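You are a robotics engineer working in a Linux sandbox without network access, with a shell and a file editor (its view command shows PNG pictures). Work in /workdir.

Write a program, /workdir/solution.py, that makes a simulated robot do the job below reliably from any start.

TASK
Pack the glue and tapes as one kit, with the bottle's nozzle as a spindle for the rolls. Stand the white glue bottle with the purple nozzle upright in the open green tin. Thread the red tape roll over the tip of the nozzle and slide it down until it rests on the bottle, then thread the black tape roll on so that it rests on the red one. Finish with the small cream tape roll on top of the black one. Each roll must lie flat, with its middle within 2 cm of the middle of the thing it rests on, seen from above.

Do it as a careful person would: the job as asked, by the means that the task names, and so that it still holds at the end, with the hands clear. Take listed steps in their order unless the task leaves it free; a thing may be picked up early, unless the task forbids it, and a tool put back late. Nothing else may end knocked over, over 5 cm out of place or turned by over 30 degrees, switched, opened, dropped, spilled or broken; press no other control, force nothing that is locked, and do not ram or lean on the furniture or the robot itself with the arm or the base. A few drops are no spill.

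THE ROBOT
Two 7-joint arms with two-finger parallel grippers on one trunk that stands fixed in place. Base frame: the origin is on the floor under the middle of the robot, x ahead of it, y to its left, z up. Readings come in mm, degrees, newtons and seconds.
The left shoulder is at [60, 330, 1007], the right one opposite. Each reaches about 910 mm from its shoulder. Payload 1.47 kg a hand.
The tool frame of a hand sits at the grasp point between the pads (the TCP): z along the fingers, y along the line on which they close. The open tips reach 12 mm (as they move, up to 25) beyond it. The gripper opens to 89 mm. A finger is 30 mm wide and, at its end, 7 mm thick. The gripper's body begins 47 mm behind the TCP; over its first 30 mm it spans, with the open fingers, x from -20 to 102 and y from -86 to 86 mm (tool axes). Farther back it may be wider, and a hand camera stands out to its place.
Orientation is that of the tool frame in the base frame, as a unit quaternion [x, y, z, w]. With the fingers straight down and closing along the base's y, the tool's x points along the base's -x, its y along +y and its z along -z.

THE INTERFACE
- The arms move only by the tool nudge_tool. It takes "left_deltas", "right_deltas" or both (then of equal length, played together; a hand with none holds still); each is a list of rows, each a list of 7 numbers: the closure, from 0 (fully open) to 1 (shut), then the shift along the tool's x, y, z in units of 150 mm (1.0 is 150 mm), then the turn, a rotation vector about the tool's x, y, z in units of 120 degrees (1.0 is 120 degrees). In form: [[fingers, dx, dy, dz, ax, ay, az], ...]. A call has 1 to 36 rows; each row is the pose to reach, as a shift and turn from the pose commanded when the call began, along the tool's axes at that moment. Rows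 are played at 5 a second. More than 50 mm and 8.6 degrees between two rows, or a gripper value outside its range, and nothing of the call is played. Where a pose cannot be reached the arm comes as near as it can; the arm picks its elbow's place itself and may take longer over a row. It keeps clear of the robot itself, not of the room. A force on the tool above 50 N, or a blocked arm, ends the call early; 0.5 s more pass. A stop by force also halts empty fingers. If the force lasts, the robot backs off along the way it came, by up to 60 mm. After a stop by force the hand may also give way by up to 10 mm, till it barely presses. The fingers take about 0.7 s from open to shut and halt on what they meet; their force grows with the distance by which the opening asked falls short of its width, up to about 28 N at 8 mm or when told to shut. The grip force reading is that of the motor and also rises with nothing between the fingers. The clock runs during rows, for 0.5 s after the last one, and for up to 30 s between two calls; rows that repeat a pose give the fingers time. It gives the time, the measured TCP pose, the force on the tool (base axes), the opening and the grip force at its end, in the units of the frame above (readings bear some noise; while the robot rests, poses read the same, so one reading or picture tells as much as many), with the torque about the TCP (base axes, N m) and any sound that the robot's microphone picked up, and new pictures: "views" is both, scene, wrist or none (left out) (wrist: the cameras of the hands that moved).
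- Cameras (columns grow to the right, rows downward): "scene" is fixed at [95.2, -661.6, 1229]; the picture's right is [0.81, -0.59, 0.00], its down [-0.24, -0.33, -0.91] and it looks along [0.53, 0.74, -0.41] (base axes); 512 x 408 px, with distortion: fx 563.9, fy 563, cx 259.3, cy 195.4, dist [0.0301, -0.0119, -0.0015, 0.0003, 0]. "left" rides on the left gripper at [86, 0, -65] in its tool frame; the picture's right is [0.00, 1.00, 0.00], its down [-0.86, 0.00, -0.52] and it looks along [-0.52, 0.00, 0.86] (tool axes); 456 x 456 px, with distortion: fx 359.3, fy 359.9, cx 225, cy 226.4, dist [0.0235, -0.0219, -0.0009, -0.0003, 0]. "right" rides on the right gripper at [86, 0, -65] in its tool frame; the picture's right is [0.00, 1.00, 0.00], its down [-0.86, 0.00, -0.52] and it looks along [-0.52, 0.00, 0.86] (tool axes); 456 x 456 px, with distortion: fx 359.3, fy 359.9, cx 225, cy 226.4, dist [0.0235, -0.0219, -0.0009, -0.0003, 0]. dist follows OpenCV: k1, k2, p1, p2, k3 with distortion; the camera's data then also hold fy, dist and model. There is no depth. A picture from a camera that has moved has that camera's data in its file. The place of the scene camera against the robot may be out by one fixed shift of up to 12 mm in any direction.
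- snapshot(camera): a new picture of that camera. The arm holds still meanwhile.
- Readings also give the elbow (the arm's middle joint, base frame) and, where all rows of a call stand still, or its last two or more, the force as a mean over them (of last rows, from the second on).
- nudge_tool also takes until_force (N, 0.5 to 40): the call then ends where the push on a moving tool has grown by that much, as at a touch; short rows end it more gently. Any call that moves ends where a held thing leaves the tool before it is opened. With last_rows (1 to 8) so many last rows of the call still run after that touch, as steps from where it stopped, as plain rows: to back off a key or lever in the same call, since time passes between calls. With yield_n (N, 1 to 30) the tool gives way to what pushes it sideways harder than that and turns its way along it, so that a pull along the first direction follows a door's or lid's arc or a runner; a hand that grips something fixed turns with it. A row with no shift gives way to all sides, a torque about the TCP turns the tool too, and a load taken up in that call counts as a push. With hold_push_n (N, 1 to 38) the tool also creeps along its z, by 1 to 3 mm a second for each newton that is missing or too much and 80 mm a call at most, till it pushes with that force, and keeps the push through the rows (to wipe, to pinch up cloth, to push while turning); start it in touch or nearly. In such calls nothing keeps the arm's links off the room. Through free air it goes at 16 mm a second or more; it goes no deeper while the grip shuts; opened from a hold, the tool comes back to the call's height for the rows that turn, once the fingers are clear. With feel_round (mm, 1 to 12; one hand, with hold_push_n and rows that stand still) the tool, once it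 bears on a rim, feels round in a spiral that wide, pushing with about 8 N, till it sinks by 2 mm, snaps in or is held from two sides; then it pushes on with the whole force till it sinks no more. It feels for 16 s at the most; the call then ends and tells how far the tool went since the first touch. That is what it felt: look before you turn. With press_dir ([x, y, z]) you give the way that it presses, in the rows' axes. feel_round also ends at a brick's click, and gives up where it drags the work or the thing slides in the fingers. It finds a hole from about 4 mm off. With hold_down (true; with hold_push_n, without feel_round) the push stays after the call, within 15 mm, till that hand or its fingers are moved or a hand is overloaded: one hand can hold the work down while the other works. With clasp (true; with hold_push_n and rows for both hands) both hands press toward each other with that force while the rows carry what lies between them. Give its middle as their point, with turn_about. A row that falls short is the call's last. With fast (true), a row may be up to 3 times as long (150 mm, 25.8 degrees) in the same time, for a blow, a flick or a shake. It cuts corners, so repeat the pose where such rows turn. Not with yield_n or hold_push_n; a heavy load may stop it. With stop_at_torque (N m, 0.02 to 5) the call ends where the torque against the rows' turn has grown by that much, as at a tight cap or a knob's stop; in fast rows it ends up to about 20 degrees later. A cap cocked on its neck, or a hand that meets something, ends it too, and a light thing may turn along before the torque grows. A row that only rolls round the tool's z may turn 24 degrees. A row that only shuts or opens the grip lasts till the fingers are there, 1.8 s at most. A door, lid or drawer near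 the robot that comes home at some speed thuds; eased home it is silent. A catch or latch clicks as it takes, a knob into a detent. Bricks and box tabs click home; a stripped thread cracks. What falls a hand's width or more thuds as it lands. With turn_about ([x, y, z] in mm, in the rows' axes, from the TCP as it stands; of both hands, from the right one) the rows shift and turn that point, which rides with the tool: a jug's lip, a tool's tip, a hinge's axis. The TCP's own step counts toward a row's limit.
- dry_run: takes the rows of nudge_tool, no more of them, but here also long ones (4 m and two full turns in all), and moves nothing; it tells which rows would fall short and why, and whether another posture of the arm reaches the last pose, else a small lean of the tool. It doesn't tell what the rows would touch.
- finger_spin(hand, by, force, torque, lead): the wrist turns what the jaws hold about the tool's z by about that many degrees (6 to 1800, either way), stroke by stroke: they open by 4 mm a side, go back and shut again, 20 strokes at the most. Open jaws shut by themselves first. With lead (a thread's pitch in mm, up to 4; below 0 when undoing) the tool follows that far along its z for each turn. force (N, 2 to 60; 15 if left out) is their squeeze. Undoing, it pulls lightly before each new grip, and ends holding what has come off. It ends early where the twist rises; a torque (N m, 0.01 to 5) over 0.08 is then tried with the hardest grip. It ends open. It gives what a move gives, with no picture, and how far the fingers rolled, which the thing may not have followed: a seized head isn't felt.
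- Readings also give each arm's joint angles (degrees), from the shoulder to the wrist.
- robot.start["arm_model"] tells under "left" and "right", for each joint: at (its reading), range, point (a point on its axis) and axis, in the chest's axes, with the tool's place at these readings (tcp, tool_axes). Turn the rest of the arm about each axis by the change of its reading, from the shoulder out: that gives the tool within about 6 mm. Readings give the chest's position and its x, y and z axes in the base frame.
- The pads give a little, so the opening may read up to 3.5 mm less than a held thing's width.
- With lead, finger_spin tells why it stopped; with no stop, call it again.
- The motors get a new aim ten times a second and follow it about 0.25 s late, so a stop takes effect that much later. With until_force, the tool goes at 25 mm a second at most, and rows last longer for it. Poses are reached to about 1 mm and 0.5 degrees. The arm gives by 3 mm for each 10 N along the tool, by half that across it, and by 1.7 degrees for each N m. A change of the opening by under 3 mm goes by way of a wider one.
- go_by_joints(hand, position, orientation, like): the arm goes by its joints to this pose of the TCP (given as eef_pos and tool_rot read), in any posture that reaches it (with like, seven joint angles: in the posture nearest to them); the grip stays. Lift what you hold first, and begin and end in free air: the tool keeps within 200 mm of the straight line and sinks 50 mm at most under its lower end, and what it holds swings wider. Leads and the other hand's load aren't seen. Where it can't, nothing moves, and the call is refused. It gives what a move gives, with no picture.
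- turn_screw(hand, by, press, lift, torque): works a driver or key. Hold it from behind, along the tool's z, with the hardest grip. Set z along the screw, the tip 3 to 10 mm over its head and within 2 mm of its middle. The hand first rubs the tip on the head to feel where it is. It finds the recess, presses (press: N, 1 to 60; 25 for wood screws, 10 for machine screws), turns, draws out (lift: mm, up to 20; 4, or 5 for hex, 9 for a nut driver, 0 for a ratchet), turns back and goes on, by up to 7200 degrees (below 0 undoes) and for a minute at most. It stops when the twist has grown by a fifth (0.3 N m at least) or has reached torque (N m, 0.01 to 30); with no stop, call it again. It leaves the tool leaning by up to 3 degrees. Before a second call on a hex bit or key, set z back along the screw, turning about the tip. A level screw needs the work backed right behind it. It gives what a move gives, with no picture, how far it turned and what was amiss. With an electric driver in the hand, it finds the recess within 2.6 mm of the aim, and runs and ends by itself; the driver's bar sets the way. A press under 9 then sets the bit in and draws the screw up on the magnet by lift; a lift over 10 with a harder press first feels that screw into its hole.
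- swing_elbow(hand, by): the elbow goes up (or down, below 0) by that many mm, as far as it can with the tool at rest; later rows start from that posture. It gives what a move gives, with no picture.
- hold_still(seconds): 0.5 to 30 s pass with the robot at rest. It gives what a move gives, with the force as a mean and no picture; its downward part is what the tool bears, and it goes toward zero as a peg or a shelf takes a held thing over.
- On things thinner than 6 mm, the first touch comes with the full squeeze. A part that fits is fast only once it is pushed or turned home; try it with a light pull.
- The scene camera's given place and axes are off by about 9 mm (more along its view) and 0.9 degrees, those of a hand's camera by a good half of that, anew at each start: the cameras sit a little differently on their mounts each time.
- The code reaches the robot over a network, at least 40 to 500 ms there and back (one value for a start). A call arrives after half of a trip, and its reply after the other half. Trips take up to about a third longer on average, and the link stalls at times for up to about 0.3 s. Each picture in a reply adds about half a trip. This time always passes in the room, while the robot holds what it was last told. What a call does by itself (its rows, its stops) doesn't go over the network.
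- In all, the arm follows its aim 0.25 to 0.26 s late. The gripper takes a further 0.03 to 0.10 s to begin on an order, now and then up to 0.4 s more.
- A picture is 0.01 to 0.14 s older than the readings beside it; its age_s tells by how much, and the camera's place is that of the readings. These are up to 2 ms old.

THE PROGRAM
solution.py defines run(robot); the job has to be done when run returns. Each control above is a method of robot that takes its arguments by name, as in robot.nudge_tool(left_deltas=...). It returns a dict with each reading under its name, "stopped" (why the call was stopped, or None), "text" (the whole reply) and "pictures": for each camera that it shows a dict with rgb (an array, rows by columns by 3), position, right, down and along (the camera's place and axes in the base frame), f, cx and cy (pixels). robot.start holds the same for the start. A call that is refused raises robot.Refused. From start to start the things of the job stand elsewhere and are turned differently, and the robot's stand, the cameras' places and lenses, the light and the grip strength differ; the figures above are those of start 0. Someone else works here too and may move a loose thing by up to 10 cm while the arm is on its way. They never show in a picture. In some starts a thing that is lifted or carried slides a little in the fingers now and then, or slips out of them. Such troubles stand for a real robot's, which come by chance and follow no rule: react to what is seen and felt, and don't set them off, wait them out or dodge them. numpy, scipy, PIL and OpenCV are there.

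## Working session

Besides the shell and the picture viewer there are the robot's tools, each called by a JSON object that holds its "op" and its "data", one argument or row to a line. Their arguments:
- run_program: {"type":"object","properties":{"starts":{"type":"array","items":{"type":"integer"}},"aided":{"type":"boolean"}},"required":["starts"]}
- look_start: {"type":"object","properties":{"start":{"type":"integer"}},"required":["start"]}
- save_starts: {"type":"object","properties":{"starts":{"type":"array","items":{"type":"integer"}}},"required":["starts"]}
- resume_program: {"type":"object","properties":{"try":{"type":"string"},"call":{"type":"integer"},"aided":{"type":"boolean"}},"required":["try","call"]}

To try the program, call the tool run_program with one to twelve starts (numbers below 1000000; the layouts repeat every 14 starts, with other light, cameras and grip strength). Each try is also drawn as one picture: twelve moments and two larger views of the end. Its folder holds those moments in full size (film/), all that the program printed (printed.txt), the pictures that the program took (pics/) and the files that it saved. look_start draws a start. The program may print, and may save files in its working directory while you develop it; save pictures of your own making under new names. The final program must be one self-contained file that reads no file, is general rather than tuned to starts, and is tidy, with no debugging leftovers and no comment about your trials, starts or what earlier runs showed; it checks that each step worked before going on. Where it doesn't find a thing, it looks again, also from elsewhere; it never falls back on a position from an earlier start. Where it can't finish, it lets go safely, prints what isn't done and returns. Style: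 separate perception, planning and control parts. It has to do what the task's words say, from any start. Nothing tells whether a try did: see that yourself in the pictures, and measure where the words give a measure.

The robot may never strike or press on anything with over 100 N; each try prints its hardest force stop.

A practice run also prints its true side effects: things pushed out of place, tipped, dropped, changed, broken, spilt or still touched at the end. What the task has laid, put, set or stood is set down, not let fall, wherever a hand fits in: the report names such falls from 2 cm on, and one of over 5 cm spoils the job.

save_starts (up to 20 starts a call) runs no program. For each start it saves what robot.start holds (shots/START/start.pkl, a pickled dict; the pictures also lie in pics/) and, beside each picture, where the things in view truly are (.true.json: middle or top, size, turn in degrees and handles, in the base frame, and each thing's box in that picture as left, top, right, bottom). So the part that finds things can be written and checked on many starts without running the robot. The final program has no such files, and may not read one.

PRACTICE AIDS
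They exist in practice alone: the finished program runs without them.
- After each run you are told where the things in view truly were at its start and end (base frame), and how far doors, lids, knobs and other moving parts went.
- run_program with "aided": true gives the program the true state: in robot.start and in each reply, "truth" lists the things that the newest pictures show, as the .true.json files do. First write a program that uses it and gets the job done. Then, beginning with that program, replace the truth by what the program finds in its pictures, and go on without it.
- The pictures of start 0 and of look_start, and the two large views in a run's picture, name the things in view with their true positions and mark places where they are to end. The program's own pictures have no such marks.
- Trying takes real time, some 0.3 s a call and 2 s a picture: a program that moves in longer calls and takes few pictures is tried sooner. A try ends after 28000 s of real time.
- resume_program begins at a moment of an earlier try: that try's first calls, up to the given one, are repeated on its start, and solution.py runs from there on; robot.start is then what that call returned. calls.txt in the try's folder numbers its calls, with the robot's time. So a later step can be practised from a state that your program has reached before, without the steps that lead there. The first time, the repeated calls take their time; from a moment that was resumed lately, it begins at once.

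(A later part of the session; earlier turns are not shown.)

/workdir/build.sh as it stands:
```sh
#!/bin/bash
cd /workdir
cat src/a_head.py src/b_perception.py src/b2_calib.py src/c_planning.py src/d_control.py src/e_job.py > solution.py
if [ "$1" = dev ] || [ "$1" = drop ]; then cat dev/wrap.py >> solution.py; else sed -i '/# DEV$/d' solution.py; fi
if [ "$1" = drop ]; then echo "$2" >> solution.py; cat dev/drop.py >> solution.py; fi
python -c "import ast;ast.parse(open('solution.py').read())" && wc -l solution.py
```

```bash
cd /workdir && cat src/e_job.py
```

```text
# ======================================================================================
# The job
# ======================================================================================

STEPS = ("bottle", "red", "black", "cream")
TITLES = {"bottle": "standing the glue bottle in the tin",
          "red": "threading the red roll onto the bottle",
          "black": "threading the black roll onto the red one",
          "cream": "laying the cream roll on the black one"}
TOUCH_FORCE = 2.0
MOST_SETBACKS = 15


class Scout:
    """Keeps track of where the things are, with the hand cameras."""

    def __init__(self, arms):
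        self.arms = arms
        self.mounts = {hand: np.zeros(6) for hand in HANDS}
        self.bench = BENCH_HEIGHT
        self.tin = None
        self.loose = {}                 # the last sighting of each thing that is not packed yet
        self.spots = []                 # places on the bench from which things were taken
        self.packed = []
        self.spindle = None             # x and y of the bottle, once it stands in the tin

    # --- what is known ---

    def seat(self, name):
        """The height at which a thing comes to rest in the kit."""
        heights = [SEAT_HEIGHT] + [ROLLS[roll].height for roll in STEPS[1:]]
        return self.bench + TIN_FLOOR + sum(heights[:STEPS.index(name)])

    def resting_height(self, name, point):
        """The height of a thing's sighted feature if it stands on the bench or in the tin there."""
        in_tin = self.tin is not None and self.tin.distance(point) < 0
        return self.bench + TIN_FLOOR * in_tin + feature_height(name)

    def stands(self, name):
        """Whether a loose thing stands upright on the bench or on the floor of the tin."""
        seen = self.loose[name]
        return lean_of(seen.axis) < 8 and abs(seen.point[2] - self.resting_height(name, seen.point)) < 7

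    def surroundings(self, without):
        posts = [(*seen.point[:2], ROLLS[name].radius, seen.point[2])
                 for name, seen in self.loose.items() if name not in (without, "bottle")]
        if self.packed:
            shoulder = self.seat("red") + sum(ROLLS[name].height for name in self.packed[1:])
            posts += [(*self.spindle, ROLLS["red"].radius, shoulder),
                      (*self.spindle, CAP_RADIUS, self.seat("bottle") + BOTTLE_HEIGHT)]
        return Surroundings(self.bench, self.tin, posts)

    def free_spots(self):
        """Places that are surely on the bench: where things stood, then between the things."""
        known = [np.r_[place[:2], self.bench] for place in
                 (*self.spots[:len(STEPS)], *(seen.point for seen in self.loose.values()), self.tin.centre)]
        between = [(a + b) / 2 for a, b in combinations(known, 2)]
        return [spot for spot in self.spots[::-1] + between if self.tin.distance(spot) > 35]

    # --- taking in pictures ---

    def view(self, arm):
        return View(arm.picture(), self.mounts[arm.hand])

    def note_tin(self, view):
        """Remember the tin if a view shows it; what stands in it moves along."""
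        tin = find_tin(view, self.bench)
        if tin and self.packed and gap(tin.centre, self.tin.centre) > 15:
            self.spindle = tin.centre
        self.tin = tin or self.tin
        return tin

    def note(self, view):
        """Remember the tin and the loose things that a view shows standing; gives the latter."""
        self.note_tin(view)
        found = {}
        for name in STEPS[len(self.packed):]:
            seen = find(view, name, self.bench)
            if seen:
                point = view.at_height(seen.point, self.resting_height(name, seen.point))
                found[name] = Sighting(point, UP, seen.support)
        self.loose.update(found)
        return found

    def watch(self, arm, name):
        """Where a loose thing is now; if it has moved, where it comes to rest. None if unseen."""
        for _ in range(8):
            last = self.loose[name]
            seen = self.note(self.view(arm)).get(name)
            if seen is None or gap(seen.point, last.point) < 3:
                return seen
        return None

    # --- moving the cameras ---

    def travel(self, arm, pose):
        """Lift a hand and bring it to a pose, or as high above that as it travels."""
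        def high(pose):
            pose = pose.at_height(max(pose.position[2], self.bench + TRAVEL_HEIGHT))
            return arm.kinematics.within_reach(pose) or pose

        arm.rise(self.bench + CLEAR_HEIGHT)
        if arm.pose.position[2] < self.bench + TRAVEL_HEIGHT - 5:
            arm.move(high(arm.pose))
        arm.travel(high(pose))

    def park(self, arm):
        place = Pose(np.array([430.0, arm.kinematics.side * 400, self.bench + SURVEY_HEIGHT]), tool_axes(0, 20))
        if np.linalg.norm(arm.pose.position - place.position) > 20:
            self.travel(arm, place)

    def take_turn(self, hand):
        """Park the other hand and lift this one clear of the things; gives its arm."""
        for other in self.arms.values():
            if other.hand != hand:
                self.park(other)
        self.arms[hand].rise(self.bench + CLEAR_HEIGHT)
        return self.arms[hand]

    def survey(self, first="left"):
        """Views of the bench from one high place after another."""
        for x, y, heading, tilt in SURVEY_SPOTS:
            for hand in sorted(HANDS, key=lambda hand: hand != first):
                arm = self.take_turn(hand)
                side = arm.kinematics.side
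                place = np.array([x, side * y, self.bench + SURVEY_HEIGHT])
                self.travel(arm, Pose(place, tool_axes(side * heading, tilt)))
                yield self.view(arm)

    def look_round(self, target, viewpoints, hand=None):
        """Views of a target from those of the viewpoints that a hand reaches."""
        arm = self.take_turn(hand or ("left" if target[1] > 0 else "right"))
        for height, *angles in viewpoints:
            pose = viewpoint(arm.kinematics, target, self.bench + height, *angles)
            if pose is None:
                continue
            if gap(arm.pose.position, target) > 300 or arm.pose.angle_to(pose) > 100:
                self.travel(arm, pose)
            if arm.move(pose, look=True):
                yield self.view(arm)

    # --- finding and measuring ---

    def take_stock(self):
        """Find the tin and the things, and measure the cameras' mounts on a roll."""
        for view in self.survey():
            self.note(view)
            if self.tin and len(self.loose) == len(STEPS):
                break
        if self.tin is None or not self.loose.keys() & ROLLS.keys():
            raise Failure("the tin or the rolls are nowhere to be seen")
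        for hand in HANDS:
            for _ in range(3):
                if self.calibrate(hand):
                    break

    def calibrate(self, hand):
        """Measure a camera's mount by looking at the nearest roll from several sides."""
        home = (580.0, self.arms[hand].kinematics.side * 200)
        target = min((self.loose[name].point for name in ROLLS if name in self.loose), key=lambda p: gap(p, home))
        records = []
        for view in self.look_round(target, CALIBRATION_VIEWS, hand):
            found = self.note(view)
            records += [(view, name, seen.point) for name, seen in found.items()
                        if name in ROLLS and seen.support > 0.8]
        if len(records) < 4:
            return False
        mount, bench, misfits = calibrate(records, self.bench)
        if misfits.max() > 1.0:
            return False
        self.mounts[hand], self.bench = mount, bench
        view.remount(mount)
        self.note(view)
        return True

    def inspect(self, name, target):
        """Look at a place from all sides for a thing that may lie any way; tells whether it is there."""
        sightings = []
        for view in self.look_round(target, ORBIT_VIEWS):
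            if name in self.note(view):
                return True
            sightings += [(view, seen) for seen in poses_of(view, name)]
        seen = agreed_pose(sightings)
        note("inspect", name, len(sightings), seen)  # DEV
        if seen:
            self.loose[name] = seen
        return seen is not None

    def seek(self, name, hand):
        """Find a thing wherever and however it lies, beginning with this hand."""
        for view in self.survey(hand):
            if name in self.note(view):
                return
            hint = max(poses_of(view, name), key=lambda seen: seen.support, default=None)
            if hint and self.inspect(name, hint.point):
                return
        for spot in (np.r_[self.tin.centre, self.bench], *self.free_spots()[:8]):
            if self.inspect(name, spot + 30 * UP):
                return
        raise Failure("it is nowhere to be seen")

    def in_place(self, name, hand):
        """Look whether a thing rests in its place in the kit."""
        top = np.r_[self.spindle, self.seat("bottle") + CAP_TOP]
        height = self.seat(name) + feature_height(name)
        for view in self.look_round(top, REVIEW_VIEWS, hand):
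            self.note_tin(view)
            seen = find(view, name, self.seat(name), give=10.0)
            if seen:
                point = view.at_height(seen.point, height)
                note("review", name, round(gap(point, self.spindle), 1), round(seen.point[2] - height, 1), round(lean_of(seen.axis), 1), round(seen.support, 2))  # DEV
                if name == "bottle":
                    self.spindle = point[:2]
                if self.tin.distance(point) < -15 and gap(point, self.spindle) < 12 and lean_of(seen.axis) < 10:
                    return True
        return False


class Hold:
    """A thing in a hand, with its sighted feature and its axis in the tool's frame."""

    def __init__(self, name, arm, grasp, sighting):
        self.name, self.arm, self.grasp = name, arm, grasp
        self.note(sighting)

    def note(self, sighting):
        tool = self.arm.measured()
        self.point, self.axis = tool.to_tool(sighting.point), sighting.axis @ tool.axes

    def foot(self):
        """Where the middle of the thing's underside is now."""
        return self.arm.measured().to_base(self.point - self.axis * feature_height(self.name))

    def pose(self, foot, heading):
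        """The tool's pose that holds the thing upright with its underside's middle at foot."""
        axes = tool_axes(heading, self.grasp.tilt)
        axes = turn_onto(axes @ self.axis, UP) @ axes
        return Pose(foot + UP * feature_height(self.name) - axes @ self.point, axes)

    def lost(self):
        return self.arm.width() < 0.6 * self.grasp.width

    def move(self, target, speed, look=False, touch=None):
        """Move the hand and make sure that the thing is still in it; tells whether it arrived."""
        arrived = self.arm.move(target, speed, look, touch)
        if self.lost():
            raise Setback("it slipped out of the fingers")
        return arrived

    def update(self, view):
        """Measure anew how the thing sits in the fingers."""
        tool = self.arm.measured()
        point, axis = tool.to_base(self.point), tool.axes @ self.axis
        seen = refind_cap(view, point, axis) if self.name == "bottle" else refind_roll(view, self.name, point, axis)
        if seen and np.linalg.norm(seen.point - point) < 25:
            if lean_between(seen.axis, axis) > 3 or np.linalg.norm(seen.point - point) > 3: note("hold changed", self.name, (seen.point - point).round(1), round(lean_between(seen.axis, axis), 1), round(seen.support, 2))  # DEV
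            self.note(seen)
        else: print("hold unseen", self.name)  # DEV


class Job:
    """Packs the things one after another, and mends what goes wrong on the way."""

    def __init__(self, robot):
        self.arms = {hand: Arm(robot, hand) for hand in HANDS}
        self.scout = Scout(self.arms)
        self.hand = "left"              # the one that worked last
        self.hold = None
        self.failed = []                # grasps that came to nothing in the current step

    def run(self):
        scout = self.scout
        scout.take_stock()
        setbacks = 0
        while len(scout.packed) < len(STEPS):
            name = STEPS[len(scout.packed)]
            try:
                self.pack(name)
            except Setback as setback:
                print(f"While {TITLES[name]}: {setback}.")
                setbacks += 1
                if setbacks == MOST_SETBACKS:
                    raise Failure("too much went wrong") from setback
                self.start_over()

    def pack(self, name):
        self.pick(name)
        if name == "bottle":
            self.stand()
        else:
            self.thread()
        if not self.scout.in_place(name, self.hand):
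            raise Setback("it is not seen in its place")
        self.scout.packed.append(name)
        self.failed = []

    # --- picking up ---

    def pick(self, name):
        scout = self.scout
        if name not in scout.loose:
            scout.seek(name, self.hand)
        if not scout.stands(name):
            self.set_upright(name)
        for _ in range(5):
            middle = scout.tin.centre if name == "bottle" else scout.spindle
            goals = [np.r_[middle, height] for height in (scout.seat(name), self.carry_height(name))]
            grasp = self.plan(name, goals)
            if self.approach(name, grasp):
                return self.grip(name, grasp)
        del scout.loose[name]
        raise Setback("the fingers do not get round it")

    def carry_height(self, name):
        """The height at which a thing's underside passes over the tin or the nozzle."""
        return self.scout.bench + (TIN_HEIGHT + 20 if name == "bottle" else CARRY_HEIGHT)

    def plan(self, name, goals):
        scout = self.scout
        chains = {hand: arm.kinematics for hand, arm in self.arms.items()}
        grasp = plan_grasp(chains, name, scout.loose[name], goals, scout.surroundings(name), self.failed)
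        note("plan", name, grasp)  # DEV
        if grasp is None:
            del scout.loose[name]
            raise Setback("no hand can get at it")
        return grasp

    def hover(self, grasp, pose):
        """Bring the open hand high above a pose; gives its arm."""
        self.hand = grasp.hand
        arm = self.scout.take_turn(grasp.hand)
        arm.set_opening(grasp.opening)
        self.scout.travel(arm, pose)
        return arm

    def come_near(self, arm, pose):
        """Go down until the fingers are a little above a pose."""
        if gap(arm.pose.position, pose.position) > 15:
            arm.go(pose.at_height(self.scout.bench + CLEAR_HEIGHT))
        arm.go(pose.raised(60.0), look=True)

    def feel_down(self, arm, pose):
        """Go down to a pose, stopping at a touch; tells whether the fingers got deep enough."""
        if not arm.move(pose, speed=25.0, look=True, touch=3.0):
            arm.go(arm.pose.raised(2.0), look=True)
        return arm.pose.position[2] < pose.position[2] + 6

    def approach(self, name, grasp):
        """Bring the open fingers down round a standing thing, looking on the way.
        Tells whether they are round it."""
        scout = self.scout
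        planned = scout.loose[name]
        arm = self.hover(grasp, grasp.pose(name, planned))
        seen = scout.watch(arm, name)
        if seen is None:
            del scout.loose[name]
            raise Setback("it is no longer where it was")
        if gap(seen.point, planned.point) > 10:
            return False
        self.come_near(arm, grasp.pose(name, seen))
        seen = scout.watch(arm, name)
        if seen is None or gap(seen.point, planned.point) > 10:
            return False
        deep = self.feel_down(arm, grasp.pose(name, seen))
        last = scout.note(scout.view(arm)).get(name)
        if last is None or gap(last.point, seen.point) > 4:
            return False
        if not deep:
            self.failed.append(grasp)
        return deep

    def grip(self, name, grasp):
        """Close the fingers on a thing, lift it and see how it sits."""
        scout, arm = self.scout, self.arms[grasp.hand]
        arm.set_opening(0.0)
        if scout.stands(name):
            scout.spots.append(np.r_[scout.loose[name].point[:2], scout.bench])
        seen = scout.loose.pop(name)
        if abs(arm.width() - grasp.width) > 4:
            self.failed.append(grasp)
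            arm.set_opening(grasp.opening, steps=4)
            raise Setback("the fingers did not close on it properly")
        self.hold = Hold(name, arm, grasp, seen)
        self.hold.move(arm.pose.raised(TIN_HEIGHT + 20), 80.0, look=True)
        self.hold.update(scout.view(arm))

    def set_upright(self, name):
        """Take a thing that lies askew or on top of something, and stand it on the bench."""
        scout = self.scout
        goal = min(scout.free_spots(), key=lambda spot: gap(spot, (700.0, 0.0)))
        grasp = self.plan(name, [goal])
        pose = grasp.pose(name, scout.loose[name])
        arm = self.hover(grasp, pose)
        self.come_near(arm, pose)
        if not self.feel_down(arm, pose):
            self.failed.append(grasp)
            del scout.loose[name]
            raise Setback("the fingers do not get round it")
        self.grip(name, grasp)
        self.put_aside()
        self.failed = []

    # --- putting in place ---

    def carry(self, foot, short):
        """Bring the held thing's underside so far short of a point; gives the view from there."""
        hold, arm = self.hold, self.hold.arm
        heading = arm.kinematics.bearing(foot)
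        pose = hold.pose(foot - short * flat(heading), heading)
        if arm.pose.position[2] < pose.position[2] - 8:
            hold.move(arm.pose.at_height(pose.position[2]), 120.0)
        if not hold.move(pose, 130.0, look=True):
            raise Setback("the hand could not get there")
        view = self.scout.view(arm)
        hold.update(view)
        return view

    def aim(self, place, short, locate):
        """Carry the held thing up to a place and find that with locate(view), from higher
        up if need be; follow it if it has moved. Gives the place."""
        for _ in range(6):
            for back, up in ((0, 0), (30, 90), (110, 110)):
                seen = locate(self.carry(place + UP * up, short + back))
                if seen is not None:
                    break
            else:
                raise Setback("the place for it is not to be seen")
            moved, place = gap(seen, place), np.r_[seen[:2], place[2]]
            if moved < 6:
                if up > 0:
                    self.carry(place, short)
                return place
        raise Setback("the place for it does not keep still")

    def lower(self, foot, heading, speed, look=False):
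        """Lower the held thing's underside to a point; tells whether it got there untouched."""
        return self.hold.move(self.hold.pose(foot, heading), speed, look, TOUCH_FORCE)

    def touch_down(self, foot, heading, look=False):
        """Lower the held thing slowly until it touches; tells whether it then rests at foot."""
        touched = not self.lower(foot - 12 * UP, heading, 10.0, look)
        note("touch", self.hold.name, touched, round(self.hold.foot()[2] - foot[2], 1))  # DEV
        return touched and abs(self.hold.foot()[2] - foot[2]) < 8

    def release(self):
        arm = self.hold.arm
        self.hold = None
        arm.set_opening(min(arm.width() + 22, OPEN_WIDTH), steps=4)
        arm.rise(arm.pose.position[2] + 70, speed=60.0)

    def stand(self):
        """Stand the held bottle in the middle of the tin."""
        scout, hold = self.scout, self.hold

        def locate(view):
            tin = scout.note_tin(view)
            return tin and tin.centre

        place = self.aim(np.r_[scout.tin.centre, self.carry_height("bottle")], 0.0, locate)
        foot, heading = np.r_[place[:2], scout.seat("bottle")], hold.arm.kinematics.bearing(place)
        if not (self.lower(foot + 12 * UP, heading, 25.0) and self.touch_down(foot, heading)):
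            raise Setback("it did not come down on the floor of the tin")
        scout.spindle = hold.foot()[:2]
        self.release()

    def thread(self):
        """Slide the held roll down the nozzle until it rests."""
        scout, hold, arm = self.scout, self.hold, self.hold.arm
        seat, floor = scout.seat(hold.name), scout.seat("bottle")

        def locate(view):
            scout.note_tin(view)
            if hold.name == "cream":    # the black roll hides the cap by now
                ring = find_roll(view, "black", scout.seat("black"), give=5.0)
                return ring and view.at_height(ring.point, seat)
            cap = find_cap(view, floor)
            return cap and view.at_height(cap.point, floor + CAP_TOP)

        for offset in (np.zeros(3), np.zeros(3), *(2.5 * spokes(UP, 5))):
            place = self.aim(np.r_[scout.spindle, self.carry_height(hold.name)],
                             55 + 0.6 * max(0, hold.grasp.tilt - 25), locate)
            scout.spindle = place[:2]
            heading = arm.kinematics.bearing(place)
            hold.move(hold.pose(place, heading), 60.0)
            ready = np.r_[place[:2], max(floor + CAP_TOP + 5, seat + 6)] + offset
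            if self.lower(ready, heading, 25.0, look=True):
                hold.update(scout.view(arm))
                ready[:2] -= (arm.measured().position - arm.pose.position)[:2]
                nozzle = np.r_[place[:2], min(seat + ROLLS[hold.name].height, floor + BOTTLE_HEIGHT - 3)]
                if (self.lower(ready, heading, 10.0) and self.touch_down(np.r_[ready[:2], seat], heading, look=True)
                        and nozzle_at(scout.view(arm), nozzle)):
                    return self.release()
            print("thread retry", hold.name, round(hold.foot()[2] - seat, 1))  # DEV
            hold.move(arm.pose.at_height(hold.pose(place, heading).position[2]), 40.0)
        raise Setback("it does not go onto the nozzle")

    # --- giving way ---

    def put_aside(self):
        """Set the held thing down upright on a free spot of the bench."""
        scout, hold, arm = self.scout, self.hold, self.hold.arm
        places = plan_set_down(arm.kinematics, hold, scout.free_spots(), scout.surroundings(hold.name))
        note("aside", [(s.round(), round(h)) for s, h in places[:3]])  # DEV
        for spot, heading in places[:4]:
            scout.travel(arm, hold.pose(spot, heading))
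            hold.move(hold.pose(spot + 60 * UP, heading), 100.0, look=True)
            hold.update(scout.view(arm))
            hold.move(hold.pose(spot + 50 * UP, heading), 40.0)
            if self.lower(spot + 12 * UP, heading, 25.0) and self.touch_down(spot, heading):
                scout.loose[hold.name] = Sighting(spot + UP * feature_height(hold.name), UP, 1.0)
                return self.release()
        raise Setback("there is no free spot for it")

    def let_go(self):
        """Leave the hands empty; whatever is still held is set down, not dropped."""
        for _ in range(3):
            if self.hold and self.hold.lost():
                self.hold.arm.set_opening(OPEN_WIDTH)
                self.hold = None
            if self.hold:
                with suppress(Setback):
                    self.put_aside()

    def start_over(self):
        """Empty the hands; if the trouble was at the kit, see how much of that still stands."""
        scout = self.scout
        at_kit = self.hold is not None and not self.hold.lost()
        self.let_go()
        if self.hold:
            raise Failure("what the hand holds cannot be set down")
        while at_kit and scout.packed and not scout.in_place(scout.packed[-1], self.hand):
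            scout.packed.pop()

    def finish(self):
        """Leave the hands empty and clear of the work."""
        self.let_go()
        for arm in self.arms.values():
            with suppress(Setback):
                self.scout.park(arm)


def run(robot):
    job = Job(robot)
    try:
        job.run()
    except (Setback, Failure) as trouble:
        print(f"Gave up: {trouble}.")
    job.finish()
    for name in STEPS[len(job.scout.packed):]:
        print(f"Not done: {TITLES[name]}.")
```

```bash
cd /workdir && cat dev/wrap.py dev/drop.py dev/events.py dev/show.py dev/lib.py && ./build.sh dev
```

```text
# ---------------- development recorder (not part of the solution) ----------------
import pickle as _pk, traceback as _tb, builtins as _bi
_run = run
_trace = open('trace.txt', 'w')
def print(*a):
    _bi.print(*a); _bi.print('>>>', *a, file=_trace, flush=True)
def note(*a):
    _bi.print('...', *a, file=_trace, flush=True)
class _Rec:
    def __init__(s, r):
        s.r = r; s.start = r.start; s.Refused = r.Refused; s.log = []; s.n = 0; s.last = dict(r.start); s.prev = None
    def __getattr__(s, name):
        f = getattr(s.r, name)
        def call(**k):
            s.n += 1
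            try: o = f(**k)
            except s.Refused as e:
                note(f'#{s.n} {name} REFUSED {e}'); raise
            s.last.update(o)
            h = k.get('hand') or k.get('camera') or ('left' if 'left_deltas' in k else 'right')
            if h not in ('left', 'right'): h = 'left'
            L = s.last
            fr = [x.name for x in _tb.extract_stack()[-7:-1] if x.name not in ('_play', '<genexpr>', 'run', 'move', 'go')]
            line = f"#{s.n} {'/'.join(fr[-3:])} {h[0]} t{L['time_s']} {[round(v) for v in L[h+'_eef_pos']]} w{L[h+'_gripper_width']} Fz{L[h+'_force'][2]}"
            if o.get('stopped'): line += ' STOP ' + o['stopped'][:70]
            line += ''.join(' ' + kk[:20] + ':' + str(v)[:100] for kk, v in o.items() if 'reach' in kk or 'sound' in kk or 'hear' in kk)
            if o.get('pictures'): line += ' pic'
            s.log.append(dict(L, n=s.n, call=name, hand=h, stack=fr, pictures=o.get('pictures') or {}, truth=o.get('truth'), text=o.get('text')))
            t = [x for x in o.get('truth') or [] if 'centre' in x and x['name'] in ('glue bottle', 'insulating tape', 'paper tape roll', 'battery tin')]
            t = ' | '.join(f"{x['name'][:3]} {[round(v) for v in x['centre']]} t{x.get('tilt')}" for x in t)
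            if t and t != s.prev: line += '\n      T ' + t; s.prev = t
            _bi.print(line, file=_trace, flush=True)
            return o
        return call
def run(robot):
    r = _Rec(robot)
    try: _run(r)
    finally:
        _pk.dump(r.log, open('log.pkl', 'wb')); _trace.flush()

# ---- practice only: let one thing fall on purpose to exercise the recoveries ----
import sys as _sys
_play0 = Arm._play
_drop = {}
def _play(self, poses, look, **options):
    if not _drop:
        rng = np.random.default_rng(int(abs(self.robot.start['left_eef_pos'][0] * 1000 + self.robot.start['right_eef_pos'][1] * 77)) + SEED)
        _drop.update(name=rng.choice(NAMES), phase=rng.choice(PHASES), u=rng.uniform(), done=False)
    f, names, job = _sys._getframe(), [], None
    while f:
        names.append(f.f_code.co_name)
        if isinstance(f.f_locals.get('self'), Job): job = f.f_locals['self']
        f = f.f_back
    if not _drop['done'] and job and job.hold and job.hold.name == _drop['name'] and len(poses) > 2:
        phase = None if gap(poses[-1].position, self.pose.position) < 20 else 'carry' if 'aim' in names else 'over' if 'thread' in names and 'aim' not in names else None
        if phase == _drop['phase'] or (phase == 'carry' and _drop['name'] == 'bottle'):
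            end = poses[-1].position
            reach = (45 + 90 * _drop['u'] if _drop['name'] == 'bottle' else 90 * _drop['u']) if phase == 'carry' else np.linalg.norm(poses[0].position - end) * _drop['u']
            k = next(i for i, p in enumerate(poses) if np.linalg.norm(p.position - end) <= reach)
            _drop['done'] = True
            opened = max(0.0, 1 - (self.width() + 12) / OPEN_WIDTH)
            rows = [[self.closure if i < k else opened, *(self.pose.to_tool(p.position) / ROW_SHIFT), *(Rotation.from_matrix(self.pose.axes.T @ p.axes).as_rotvec(degrees=True) / ROW_TURN)] for i, p in enumerate(poses[:k + 3])]
            self.readings = self.robot.nudge_tool(**{self.hand + '_deltas': np.array(rows).tolist()})
            self.readings = self.robot.nudge_tool(**{self.hand + '_deltas': [[1.0] + [0.0] * 6]}, views='both')
            tr = [(x['name'][:3], x['centre'], x.get('tilt')) for x in self.readings.get('truth') or [] if 'centre' in x and x['name'] in ('glue bottle', 'insulating tape', 'paper tape roll', 'battery tin')]
            note('DROPPED', _drop['name'], phase, round(reach), tr)
            if STOP: raise SystemExit
            self.pose = self.measured(); self.readings = {**self.readings, 'stopped': 'the held thing left the tool'}
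            return False
    return _play0(self, poses, look, **options)
Arm._play = _play
_run1 = run
def run(robot):
    try: _run1(robot)
    except SystemExit: pass
exec(open('dev/lib.py').read())
for run in sys.argv[1:]:
    run=run.split('/')[-1]; L=load(run); last={}; held={}; ev=[]
    for e,d in tracks(L):
        h=e['hand']; T=tool(e)
        for n,t in d.items():
            c=np.array(t['centre']); w=e[h+'_gripper_width']
            inhand=n!='tin' and abs(w-grip_width(n))<5 and np.linalg.norm(c-T.position)<(75 if n=='bottle' else 35)
            if inhand:
                loc=T.to_tool(c)
                if n in held and (np.linalg.norm(loc-held[n][0])>2.5 or abs(t['tilt']-held[n][1])>3): ev.append(f"#{e['n']} {n} SLID {(loc-held[n][0]).round(0)} tilt{t['tilt']}")
                held[n]=(loc,t['tilt']); last.pop(n,None); continue
            if n in held and 'review' not in e['stack']: ev.append(f"#{e['n']} {n} LOST at {c} tilt{t['tilt']}")
            held.pop(n,None)
            if n in last and np.linalg.norm(c-last[n])>3: ev.append(f"#{e['n']}({e['stack'][-1] if e['stack'][-1]!='picture' else e['stack'][-3]} z{T.position[2]:.0f}) {n} moved {np.linalg.norm(c-last[n]):.0f}"+(f" tilt{t['tilt']}" if t['tilt'] else ''))
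            last[n]=c
    print(run,'; '.join(ev))
exec(open('dev/lib.py').read())
ims=[]; cols=int(sys.argv[1])
for a in sys.argv[2:]:
    run,ns=a.split(':'); L=load(run)
    for n in ns.split(','):
        e=[e for e in L if e['n']==int(n)][0]
        for h,p in e['pictures'].items():
            im=np.ascontiguousarray(p['rgb'][...,::-1]); im=cv2.resize(im,(400,400),interpolation=cv2.INTER_AREA)
            cv2.putText(im,f'{run} #{n} {h[0]}',(3,14),0,.5,(0,255,255)); ims.append(im)
while len(ims)%cols: ims.append(ims[0]*0)
cv2.imwrite('viz/a.png',np.vstack([np.hstack(ims[i:i+cols]) for i in range(0,len(ims),cols)]))
import sys,pickle,json,time,glob,numpy as np
exec(open('/workdir/src/a_head.py').read()+open('/workdir/src/b_perception.py').read()+open('/workdir/src/b2_calib.py').read()+open('/workdir/src/c_planning.py').read())
def truths(T):
    T=[t for t in T if 'centre' in t]
    tp=[t for t in T if t['name']=='insulating tape']; g=lambda n:[t for t in T if t['name']==n]
    return tp,g('paper tape roll'),g('glue bottle'),g('battery tin')
def start_truth(i):
    out={}
    for c in ['scene','left','right']:
        T=json.load(open(f'/workdir/shots/{i}/pics/000_{c}.true.json'))['things']
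        tp,cr,bo,ti=truths(T)
        if len(tp)==2: out['red'],out['black']=tp
        if cr: out['cream']=cr[0]
        if bo: out['bottle']=bo[0]
        if ti: out["tin"]=ti[0]
    return out
def pics(run):
    for e in pickle.load(open(f'/workdir/runs/{run}/log.pkl','rb')):
        for h,p in e['pictures'].items(): yield e,h,p
def run_truth(run):
    out={}
    for e in pickle.load(open(f'/workdir/runs/{run}/log.pkl','rb')):
        tp,cr,bo,ti=truths(e['truth'])
        if len(tp)==2: out['red'],out['black']=tp
        if cr: out['cream']=cr[0]
        if bo: out['bottle']=bo[0]
        if ti: out['tin']=ti[0]
    return out
def load(run): return pickle.load(open(f'/workdir/runs/{run}/log.pkl','rb'))
def tracks(L):
    """per log entry: dict name->truth for the things reported in that entry (fresh pictures only)"""
    last={}
    for e in L:
        if not e['pictures'] or not e['truth']: yield e,{}; continue
        tp,cr,bo,ti=truths(e['truth']); d={}
        if cr: d['cream']=cr[0]
        if bo: d['bottle']=bo[0]
        if ti: d['tin']=ti[0]
        if len(tp)==2: d['red'],d['black']=tp
        elif len(tp)==1:
            c=[n for n in('red','black') if n in last]
            if len(c)==2:
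                held=[n for n in c if abs(e[e['hand']+'_gripper_width']-60.5)<4 and gap(tp[0]['centre'],e[e['hand']+'_eef_pos'])<25]
                n=min(c,key=lambda n:np.linalg.norm(np.subtract(last[n]['centre'],tp[0]['centre'])))
                if held: n=last.get('held',n)
                d[n]=tp[0]
        for n in('red','black'):
            if n in d and np.linalg.norm(np.subtract(d[n]['centre'],e[e['hand']+'_eef_pos']))<30: last['held']=n
        last.update(d); yield e,d
def tool(e):
    h=e['hand']; return Pose(np.array(e[h+'_eef_pos']),Rotation.from_quat(e[h+'_tool_rot']).as_matrix())
import os
def mounts(run,L=None):
    f=f'/workdir/runs/{run}/mounts.pkl'
    if os.path.exists(f): return pickle.load(open(f,'rb'))
    L=L or load(run); out={}
    for hand in HANDS:
        rec=[]
        for e in L:
            if 'calibrate' in e['stack'] and hand in e['pictures']:
                v=View(e['pictures'][hand])
                for n in ROLLS:
                    r=find_roll(v,n,750)
                    if r and r.support>0.8: rec.append((v,n,r.point))
        out[hand]=calibrate(rec,750)[0] if len(rec)>3 else np.zeros(6)
    pickle.dump(out,open(f,'wb')); return out
def views(run):
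    L=load(run); M=mounts(run,L)
    for e,d in tracks(L):
        for h,p in e['pictures'].items():
            if h in HANDS: yield e,d,View(p,M[h])
1590 solution.py
```

{"op": "run_program", "data": {
  "starts": [5,37,32,30,12,3],
  "aided": true
}}

```text
start 5: the program ran to its end; ended at 333 s after 115 calls; force stops 0; side effects: none; picture: runs/014_start5/film.png
truly, at the start (base frame, mm): glue bottle middle [640.0, -120.0, 820.0], turned 93.0 degrees; battery tin top [645.0, 33.0, 754.0], turned 15.0 degrees; insulating tape middle [788.0, 250.0, 759.0], turned 110.0 degrees; insulating tape middle [613.0, 321.0, 759.0], turned -153.0 degrees; paper tape roll middle [725.0, -306.0, 760.0], turned -112.0 degrees; battery tin middle [645.0, 33.0, 775.0], turned 15.0 degrees
truly, at the end (base frame, mm): glue bottle middle [644.0, 32.0, 824.0], turned 108.0 degrees; battery tin top [645.0, 33.0, 754.0], turned 15.0 degrees; insulating tape middle [644.0, 32.0, 845.0], turned 77.0 degrees; insulating tape middle [643.0, 32.0, 864.0], turned -179.0 degrees; paper tape roll middle [641.0, 32.0, 884.0], turned -81.0 degrees
truly, parts that move: transmitter power switch slides from 0 (shut) to 8 (open) mm: 0 at the start, 0 to 0 on the way, 0 at the end; roll trim slider slides from -8 (shut) to 8 (open) mm: -0 at the start, -0 to -0 on the way, -0 at the end; pitch stick turns from 0 (shut) to 24 (open) degrees: 0 at the start, 0 to 0 on the way, 0 at the end; front left motor turns from 0 (shut) to 360 (open) degrees: 0 at the start, 0 to 0 on the way, 0 at the end; right channel knob turns from 0 (shut) to 270 (open) degrees: 0 at the start, 0 to 0 on the way, 0 at the end; antenna turns from 0 (shut) to 90 (open) degrees: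 0 at the start, 0 to 0 on the way, 0 at the end; left channel knob turns from 0 (shut) to 270 (open) degrees: 0 at the start, 0 to 0 on the way, 0 at the end; sprung minus contact slides from 0 (shut) to 5 (open) mm: -0 at the start, -0 to -0 on the way, -0 at the end
While standing the glue bottle in the tin: it slipped out of the fingers.
While threading the red roll onto the bottle: it slipped out of the fingers.

start 37: the program ran to its end; ended at 291 s after 122 calls; force stops 0; side effects: none; picture: runs/014_start37/film.png
truly, at the start (base frame, mm): glue bottle middle [626.0, -53.0, 820.0], turned 173.0 degrees; battery tin top [713.0, 91.0, 754.0], turned 90.0 degrees; insulating tape middle [648.0, 357.0, 759.0], turned 65.0 degrees; insulating tape middle [615.0, 246.0, 759.0], turned -137.0 degrees; paper tape roll middle [653.0, -151.0, 760.0], turned -136.0 degrees; battery tin middle [713.0, 91.0, 775.0], turned 90.0 degrees
truly, at the end (base frame, mm): glue bottle middle [714.0, 92.0, 824.0], turned -170.0 degrees; battery tin top [713.0, 91.0, 754.0], turned 90.0 degrees; insulating tape middle [714.0, 93.0, 845.0], turned 56.0 degrees; insulating tape middle [716.0, 92.0, 864.0], turned -152.0 degrees; paper tape roll middle [715.0, 92.0, 884.0], turned -110.0 degrees
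truly, parts that move: front left motor turns from 0 (shut) to 360 (open) degrees: 0 at the start, 0 to 0 on the way, 0 at the end; front right motor turns from 0 (shut) to 360 (open) degrees: -0 at the start, -0 to -0 on the way, -0 at the end; pitch stick turns from 0 (shut) to 24 (open) degrees: 0 at the start, 0 to 0 on the way, 0 at the end; right channel knob turns from 0 (shut) to 270 (open) degrees: 0 at the start, 0 to 0 on the way, 0 at the end; throttle stick turns from -24 (shut) to 24 (open) degrees: -24 at the start, -24 to -24 on the way, -24 at the end; antenna turns from 0 (shut) to 90 (open) degrees: 0 at the start, 0 to 0 on the way, 0 at the end; left channel knob turns from 0 (shut) to 270 (open) degrees: 0 at the start, 0 to 0 on the way, 0 at the end
While standing the glue bottle in the tin: it slipped out of the fingers.
While threading the red roll onto the bottle: it slipped out of the fingers.

start 32: the program ran to its end; ended at 266 s after 93 calls; force stops 0; side effects: none; picture: runs/014_start32/film.png
truly, at the start (base frame, mm): glue bottle middle [715.0, -363.0, 820.0], turned -178.0 degrees; battery tin top [666.0, 21.0, 754.0], turned -124.0 degrees; insulating tape middle [671.0, 258.0, 759.0], turned 140.0 degrees; insulating tape middle [862.0, 298.0, 759.0], turned -89.0 degrees; paper tape roll middle [698.0, -278.0, 760.0], turned 83.0 degrees; battery tin middle [666.0, 21.0, 775.0], turned -124.0 degrees
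truly, at the end (base frame, mm): glue bottle middle [667.0, 21.0, 824.0], turned -145.0 degrees; battery tin top [666.0, 21.0, 754.0], turned -124.0 degrees; insulating tape middle [667.0, 21.0, 844.0], turned 119.0 degrees; insulating tape middle [668.0, 21.0, 863.0], turned -110.0 degrees; paper tape roll middle [667.0, 21.0, 883.0], turned 108.0 degrees
truly, parts that move: transmitter power switch slides from 0 (shut) to 8 (open) mm: 0 at the start, 0 to 0 on the way, 0 at the end; bind button slides from 0 (shut) to 2 (open) mm: -0 at the start, -0 to -0 on the way, -0 at the end; roll trim slider slides from -8 (shut) to 8 (open) mm: -0 at the start, -0 to -0 on the way, -0 at the end; pitch stick turns from 0 (shut) to 24 (open) degrees: 0 at the start, 0 to 0 on the way, 0 at the end; roll gimbal turns from 0 (shut) to 24 (open) degrees: -0 at the start, -0 to -0 on the way, -0 at the end; pitch trim slider slides from -8 (shut) to 8 (open) mm: -0 at the start, -0 to -0 on the way, -0 at the end; right channel knob turns from 0 (shut) to 270 (open) degrees: 0 at the start, 0 to 0 on the way, 0 at the end; yaw trim slider slides from -8 (shut) to 8 (open) mm: -0 at the start, -0 to -0 on the way, -0 at the end

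start 30: the program ran to its end; ended at 393 s after 140 calls; force stops 0; side effects: none; picture: runs/014_start30/film.png
truly, at the start (base frame, mm): glue bottle middle [695.0, -245.0, 820.0], turned -152.0 degrees; battery tin top [582.0, 17.0, 754.0], turned -19.0 degrees; insulating tape middle [649.0, 161.0, 759.0], turned 13.0 degrees; insulating tape middle [542.0, 185.0, 759.0], turned 25.0 degrees; paper tape roll middle [534.0, -112.0, 760.0], turned -95.0 degrees; battery tin middle [582.0, 17.0, 775.0], turned -19.0 degrees
truly, at the end (base frame, mm): glue bottle middle [582.0, 17.0, 824.0], turned -120.0 degrees; battery tin top [582.0, 17.0, 754.0], turned -19.0 degrees; insulating tape middle [583.0, 17.0, 844.0], turned -7.0 degrees; insulating tape middle [583.0, 16.0, 863.0], turned 15.0 degrees; paper tape roll middle [583.0, 16.0, 883.0], turned -85.0 degrees
truly, parts that move: transmitter power switch slides from 0 (shut) to 8 (open) mm: 0 at the start, 0 to 0 on the way, 0 at the end; front right motor turns from 0 (shut) to 360 (open) degrees: -0 at the start, -0 to -0 on the way, -0 at the end; pitch stick turns from 0 (shut) to 24 (open) degrees: 0 at the start, 0 to 0 on the way, 0 at the end; yaw trim slider slides from -8 (shut) to 8 (open) mm: -0 at the start, -0 to -0 on the way, -0 at the end; pitch trim slider slides from -8 (shut) to 8 (open) mm: -0 at the start, -0 to -0 on the way, -0 at the end; sprung minus contact slides from 0 (shut) to 5 (open) mm: -0 at the start, -0 to -0 on the way, -0 at the end
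While standing the glue bottle in the tin: it slipped out of the fingers.
While standing the glue bottle in the tin: it slipped out of the fingers.
While standing the glue bottle in the tin: it slipped out of the fingers.
While standing the glue bottle in the tin: it slipped out of the fingers.
hold unseen cream

start 12: the program ran to its end; ended at 330 s after 114 calls; force stops 0; side effects: none; picture: runs/014_start12/film.png
truly, at the start (base frame, mm): glue bottle middle [819.0, -393.0, 820.0], turned -106.0 degrees; battery tin top [625.0, 189.0, 754.0], turned 113.0 degrees; insulating tape middle [838.0, 255.0, 759.0], turned 101.0 degrees; insulating tape middle [632.0, 410.0, 759.0], turned 15.0 degrees; paper tape roll middle [599.0, -56.0, 760.0], turned -124.0 degrees; battery tin middle [625.0, 189.0, 775.0], turned 113.0 degrees
truly, at the end (base frame, mm): glue bottle middle [626.0, 189.0, 824.0], turned -59.0 degrees; insulating tape middle [626.0, 189.0, 844.0], turned 86.0 degrees; insulating tape middle [627.0, 189.0, 863.0], turned -6.0 degrees; paper tape roll middle [627.0, 189.0, 883.0], turned -108.0 degrees; battery tin middle [625.0, 189.0, 775.0], turned 113.0 degrees
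truly, parts that move: transmitter power switch slides from 0 (shut) to 8 (open) mm: 0 at the start, 0 to 0 on the way, 0 at the end; bind button slides from 0 (shut) to 2 (open) mm: -0 at the start, -0 to -0 on the way, -0 at the end; front right motor turns from 0 (shut) to 360 (open) degrees: -0 at the start, -0 to -0 on the way, -0 at the end; yaw trim slider slides from -8 (shut) to 8 (open) mm: -0 at the start, -0 to -0 on the way, -0 at the end; roll trim slider slides from -8 (shut) to 8 (open) mm: -0 at the start, -0 to -0 on the way, -0 at the end; pitch stick turns from 0 (shut) to 24 (open) degrees: 0 at the start, 0 to 0 on the way, 0 at the end; roll gimbal turns from 0 (shut) to 24 (open) degrees: -0 at the start, -0 to -0 on the way, -0 at the end; pitch trim slider slides from -8 (shut) to 8 (open) mm: -0 at the start, -0 to -0 on the way, -0 at the end
While laying the cream roll on the black one: it is no longer where it was.

start 3: the program ran to its end; ended at 244 s after 91 calls; force stops 0; side effects: none; picture: runs/014_start3/film.png
truly, at the start (base frame, mm): glue bottle middle [688.0, -200.0, 820.0], turned -25.0 degrees; battery tin top [574.0, 137.0, 754.0], turned 73.0 degrees; insulating tape middle [725.0, 217.0, 759.0], turned -143.0 degrees; insulating tape middle [615.0, 481.0, 759.0], turned 59.0 degrees; paper tape roll middle [553.0, -222.0, 760.0], turned -76.0 degrees; battery tin middle [574.0, 137.0, 775.0], turned 73.0 degrees
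truly, at the end (base frame, mm): glue bottle middle [574.0, 138.0, 824.0], turned 6.0 degrees; battery tin top [574.0, 137.0, 754.0], turned 73.0 degrees; insulating tape middle [574.0, 137.0, 845.0], turned -154.0 degrees; insulating tape middle [576.0, 138.0, 864.0], turned 23.0 degrees; paper tape roll middle [575.0, 138.0, 884.0], turned -46.0 degrees; battery tin middle [574.0, 137.0, 775.0], turned 73.0 degrees
truly, parts that move: transmitter power switch slides from 0 (shut) to 8 (open) mm: 0 at the start, 0 to 0 on the way, 0 at the end; roll trim slider slides from -8 (shut) to 8 (open) mm: -0 at the start, -0 to -0 on the way, -0 at the end; pitch stick turns from 0 (shut) to 24 (open) degrees: 0 at the start, 0 to 0 on the way, 0 at the end; roll gimbal turns from 0 (shut) to 24 (open) degrees: -0 at the start, -0 to -0 on the way, -0 at the end; pitch trim slider slides from -8 (shut) to 8 (open) mm: -0 at the start, -0 to -0 on the way, -0 at the end; right channel knob turns from 0 (shut) to 270 (open) degrees: 0 at the start, 0 to 0 on the way, 0 at the end; front right motor turns from 0 (shut) to 360 (open) degrees: -0 at the start, -0 to -0 on the way, -0 at the end; antenna turns from 0 (shut) to 90 (open) degrees: 0 at the start, 0 to 0 on the way, 0 at the end
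```

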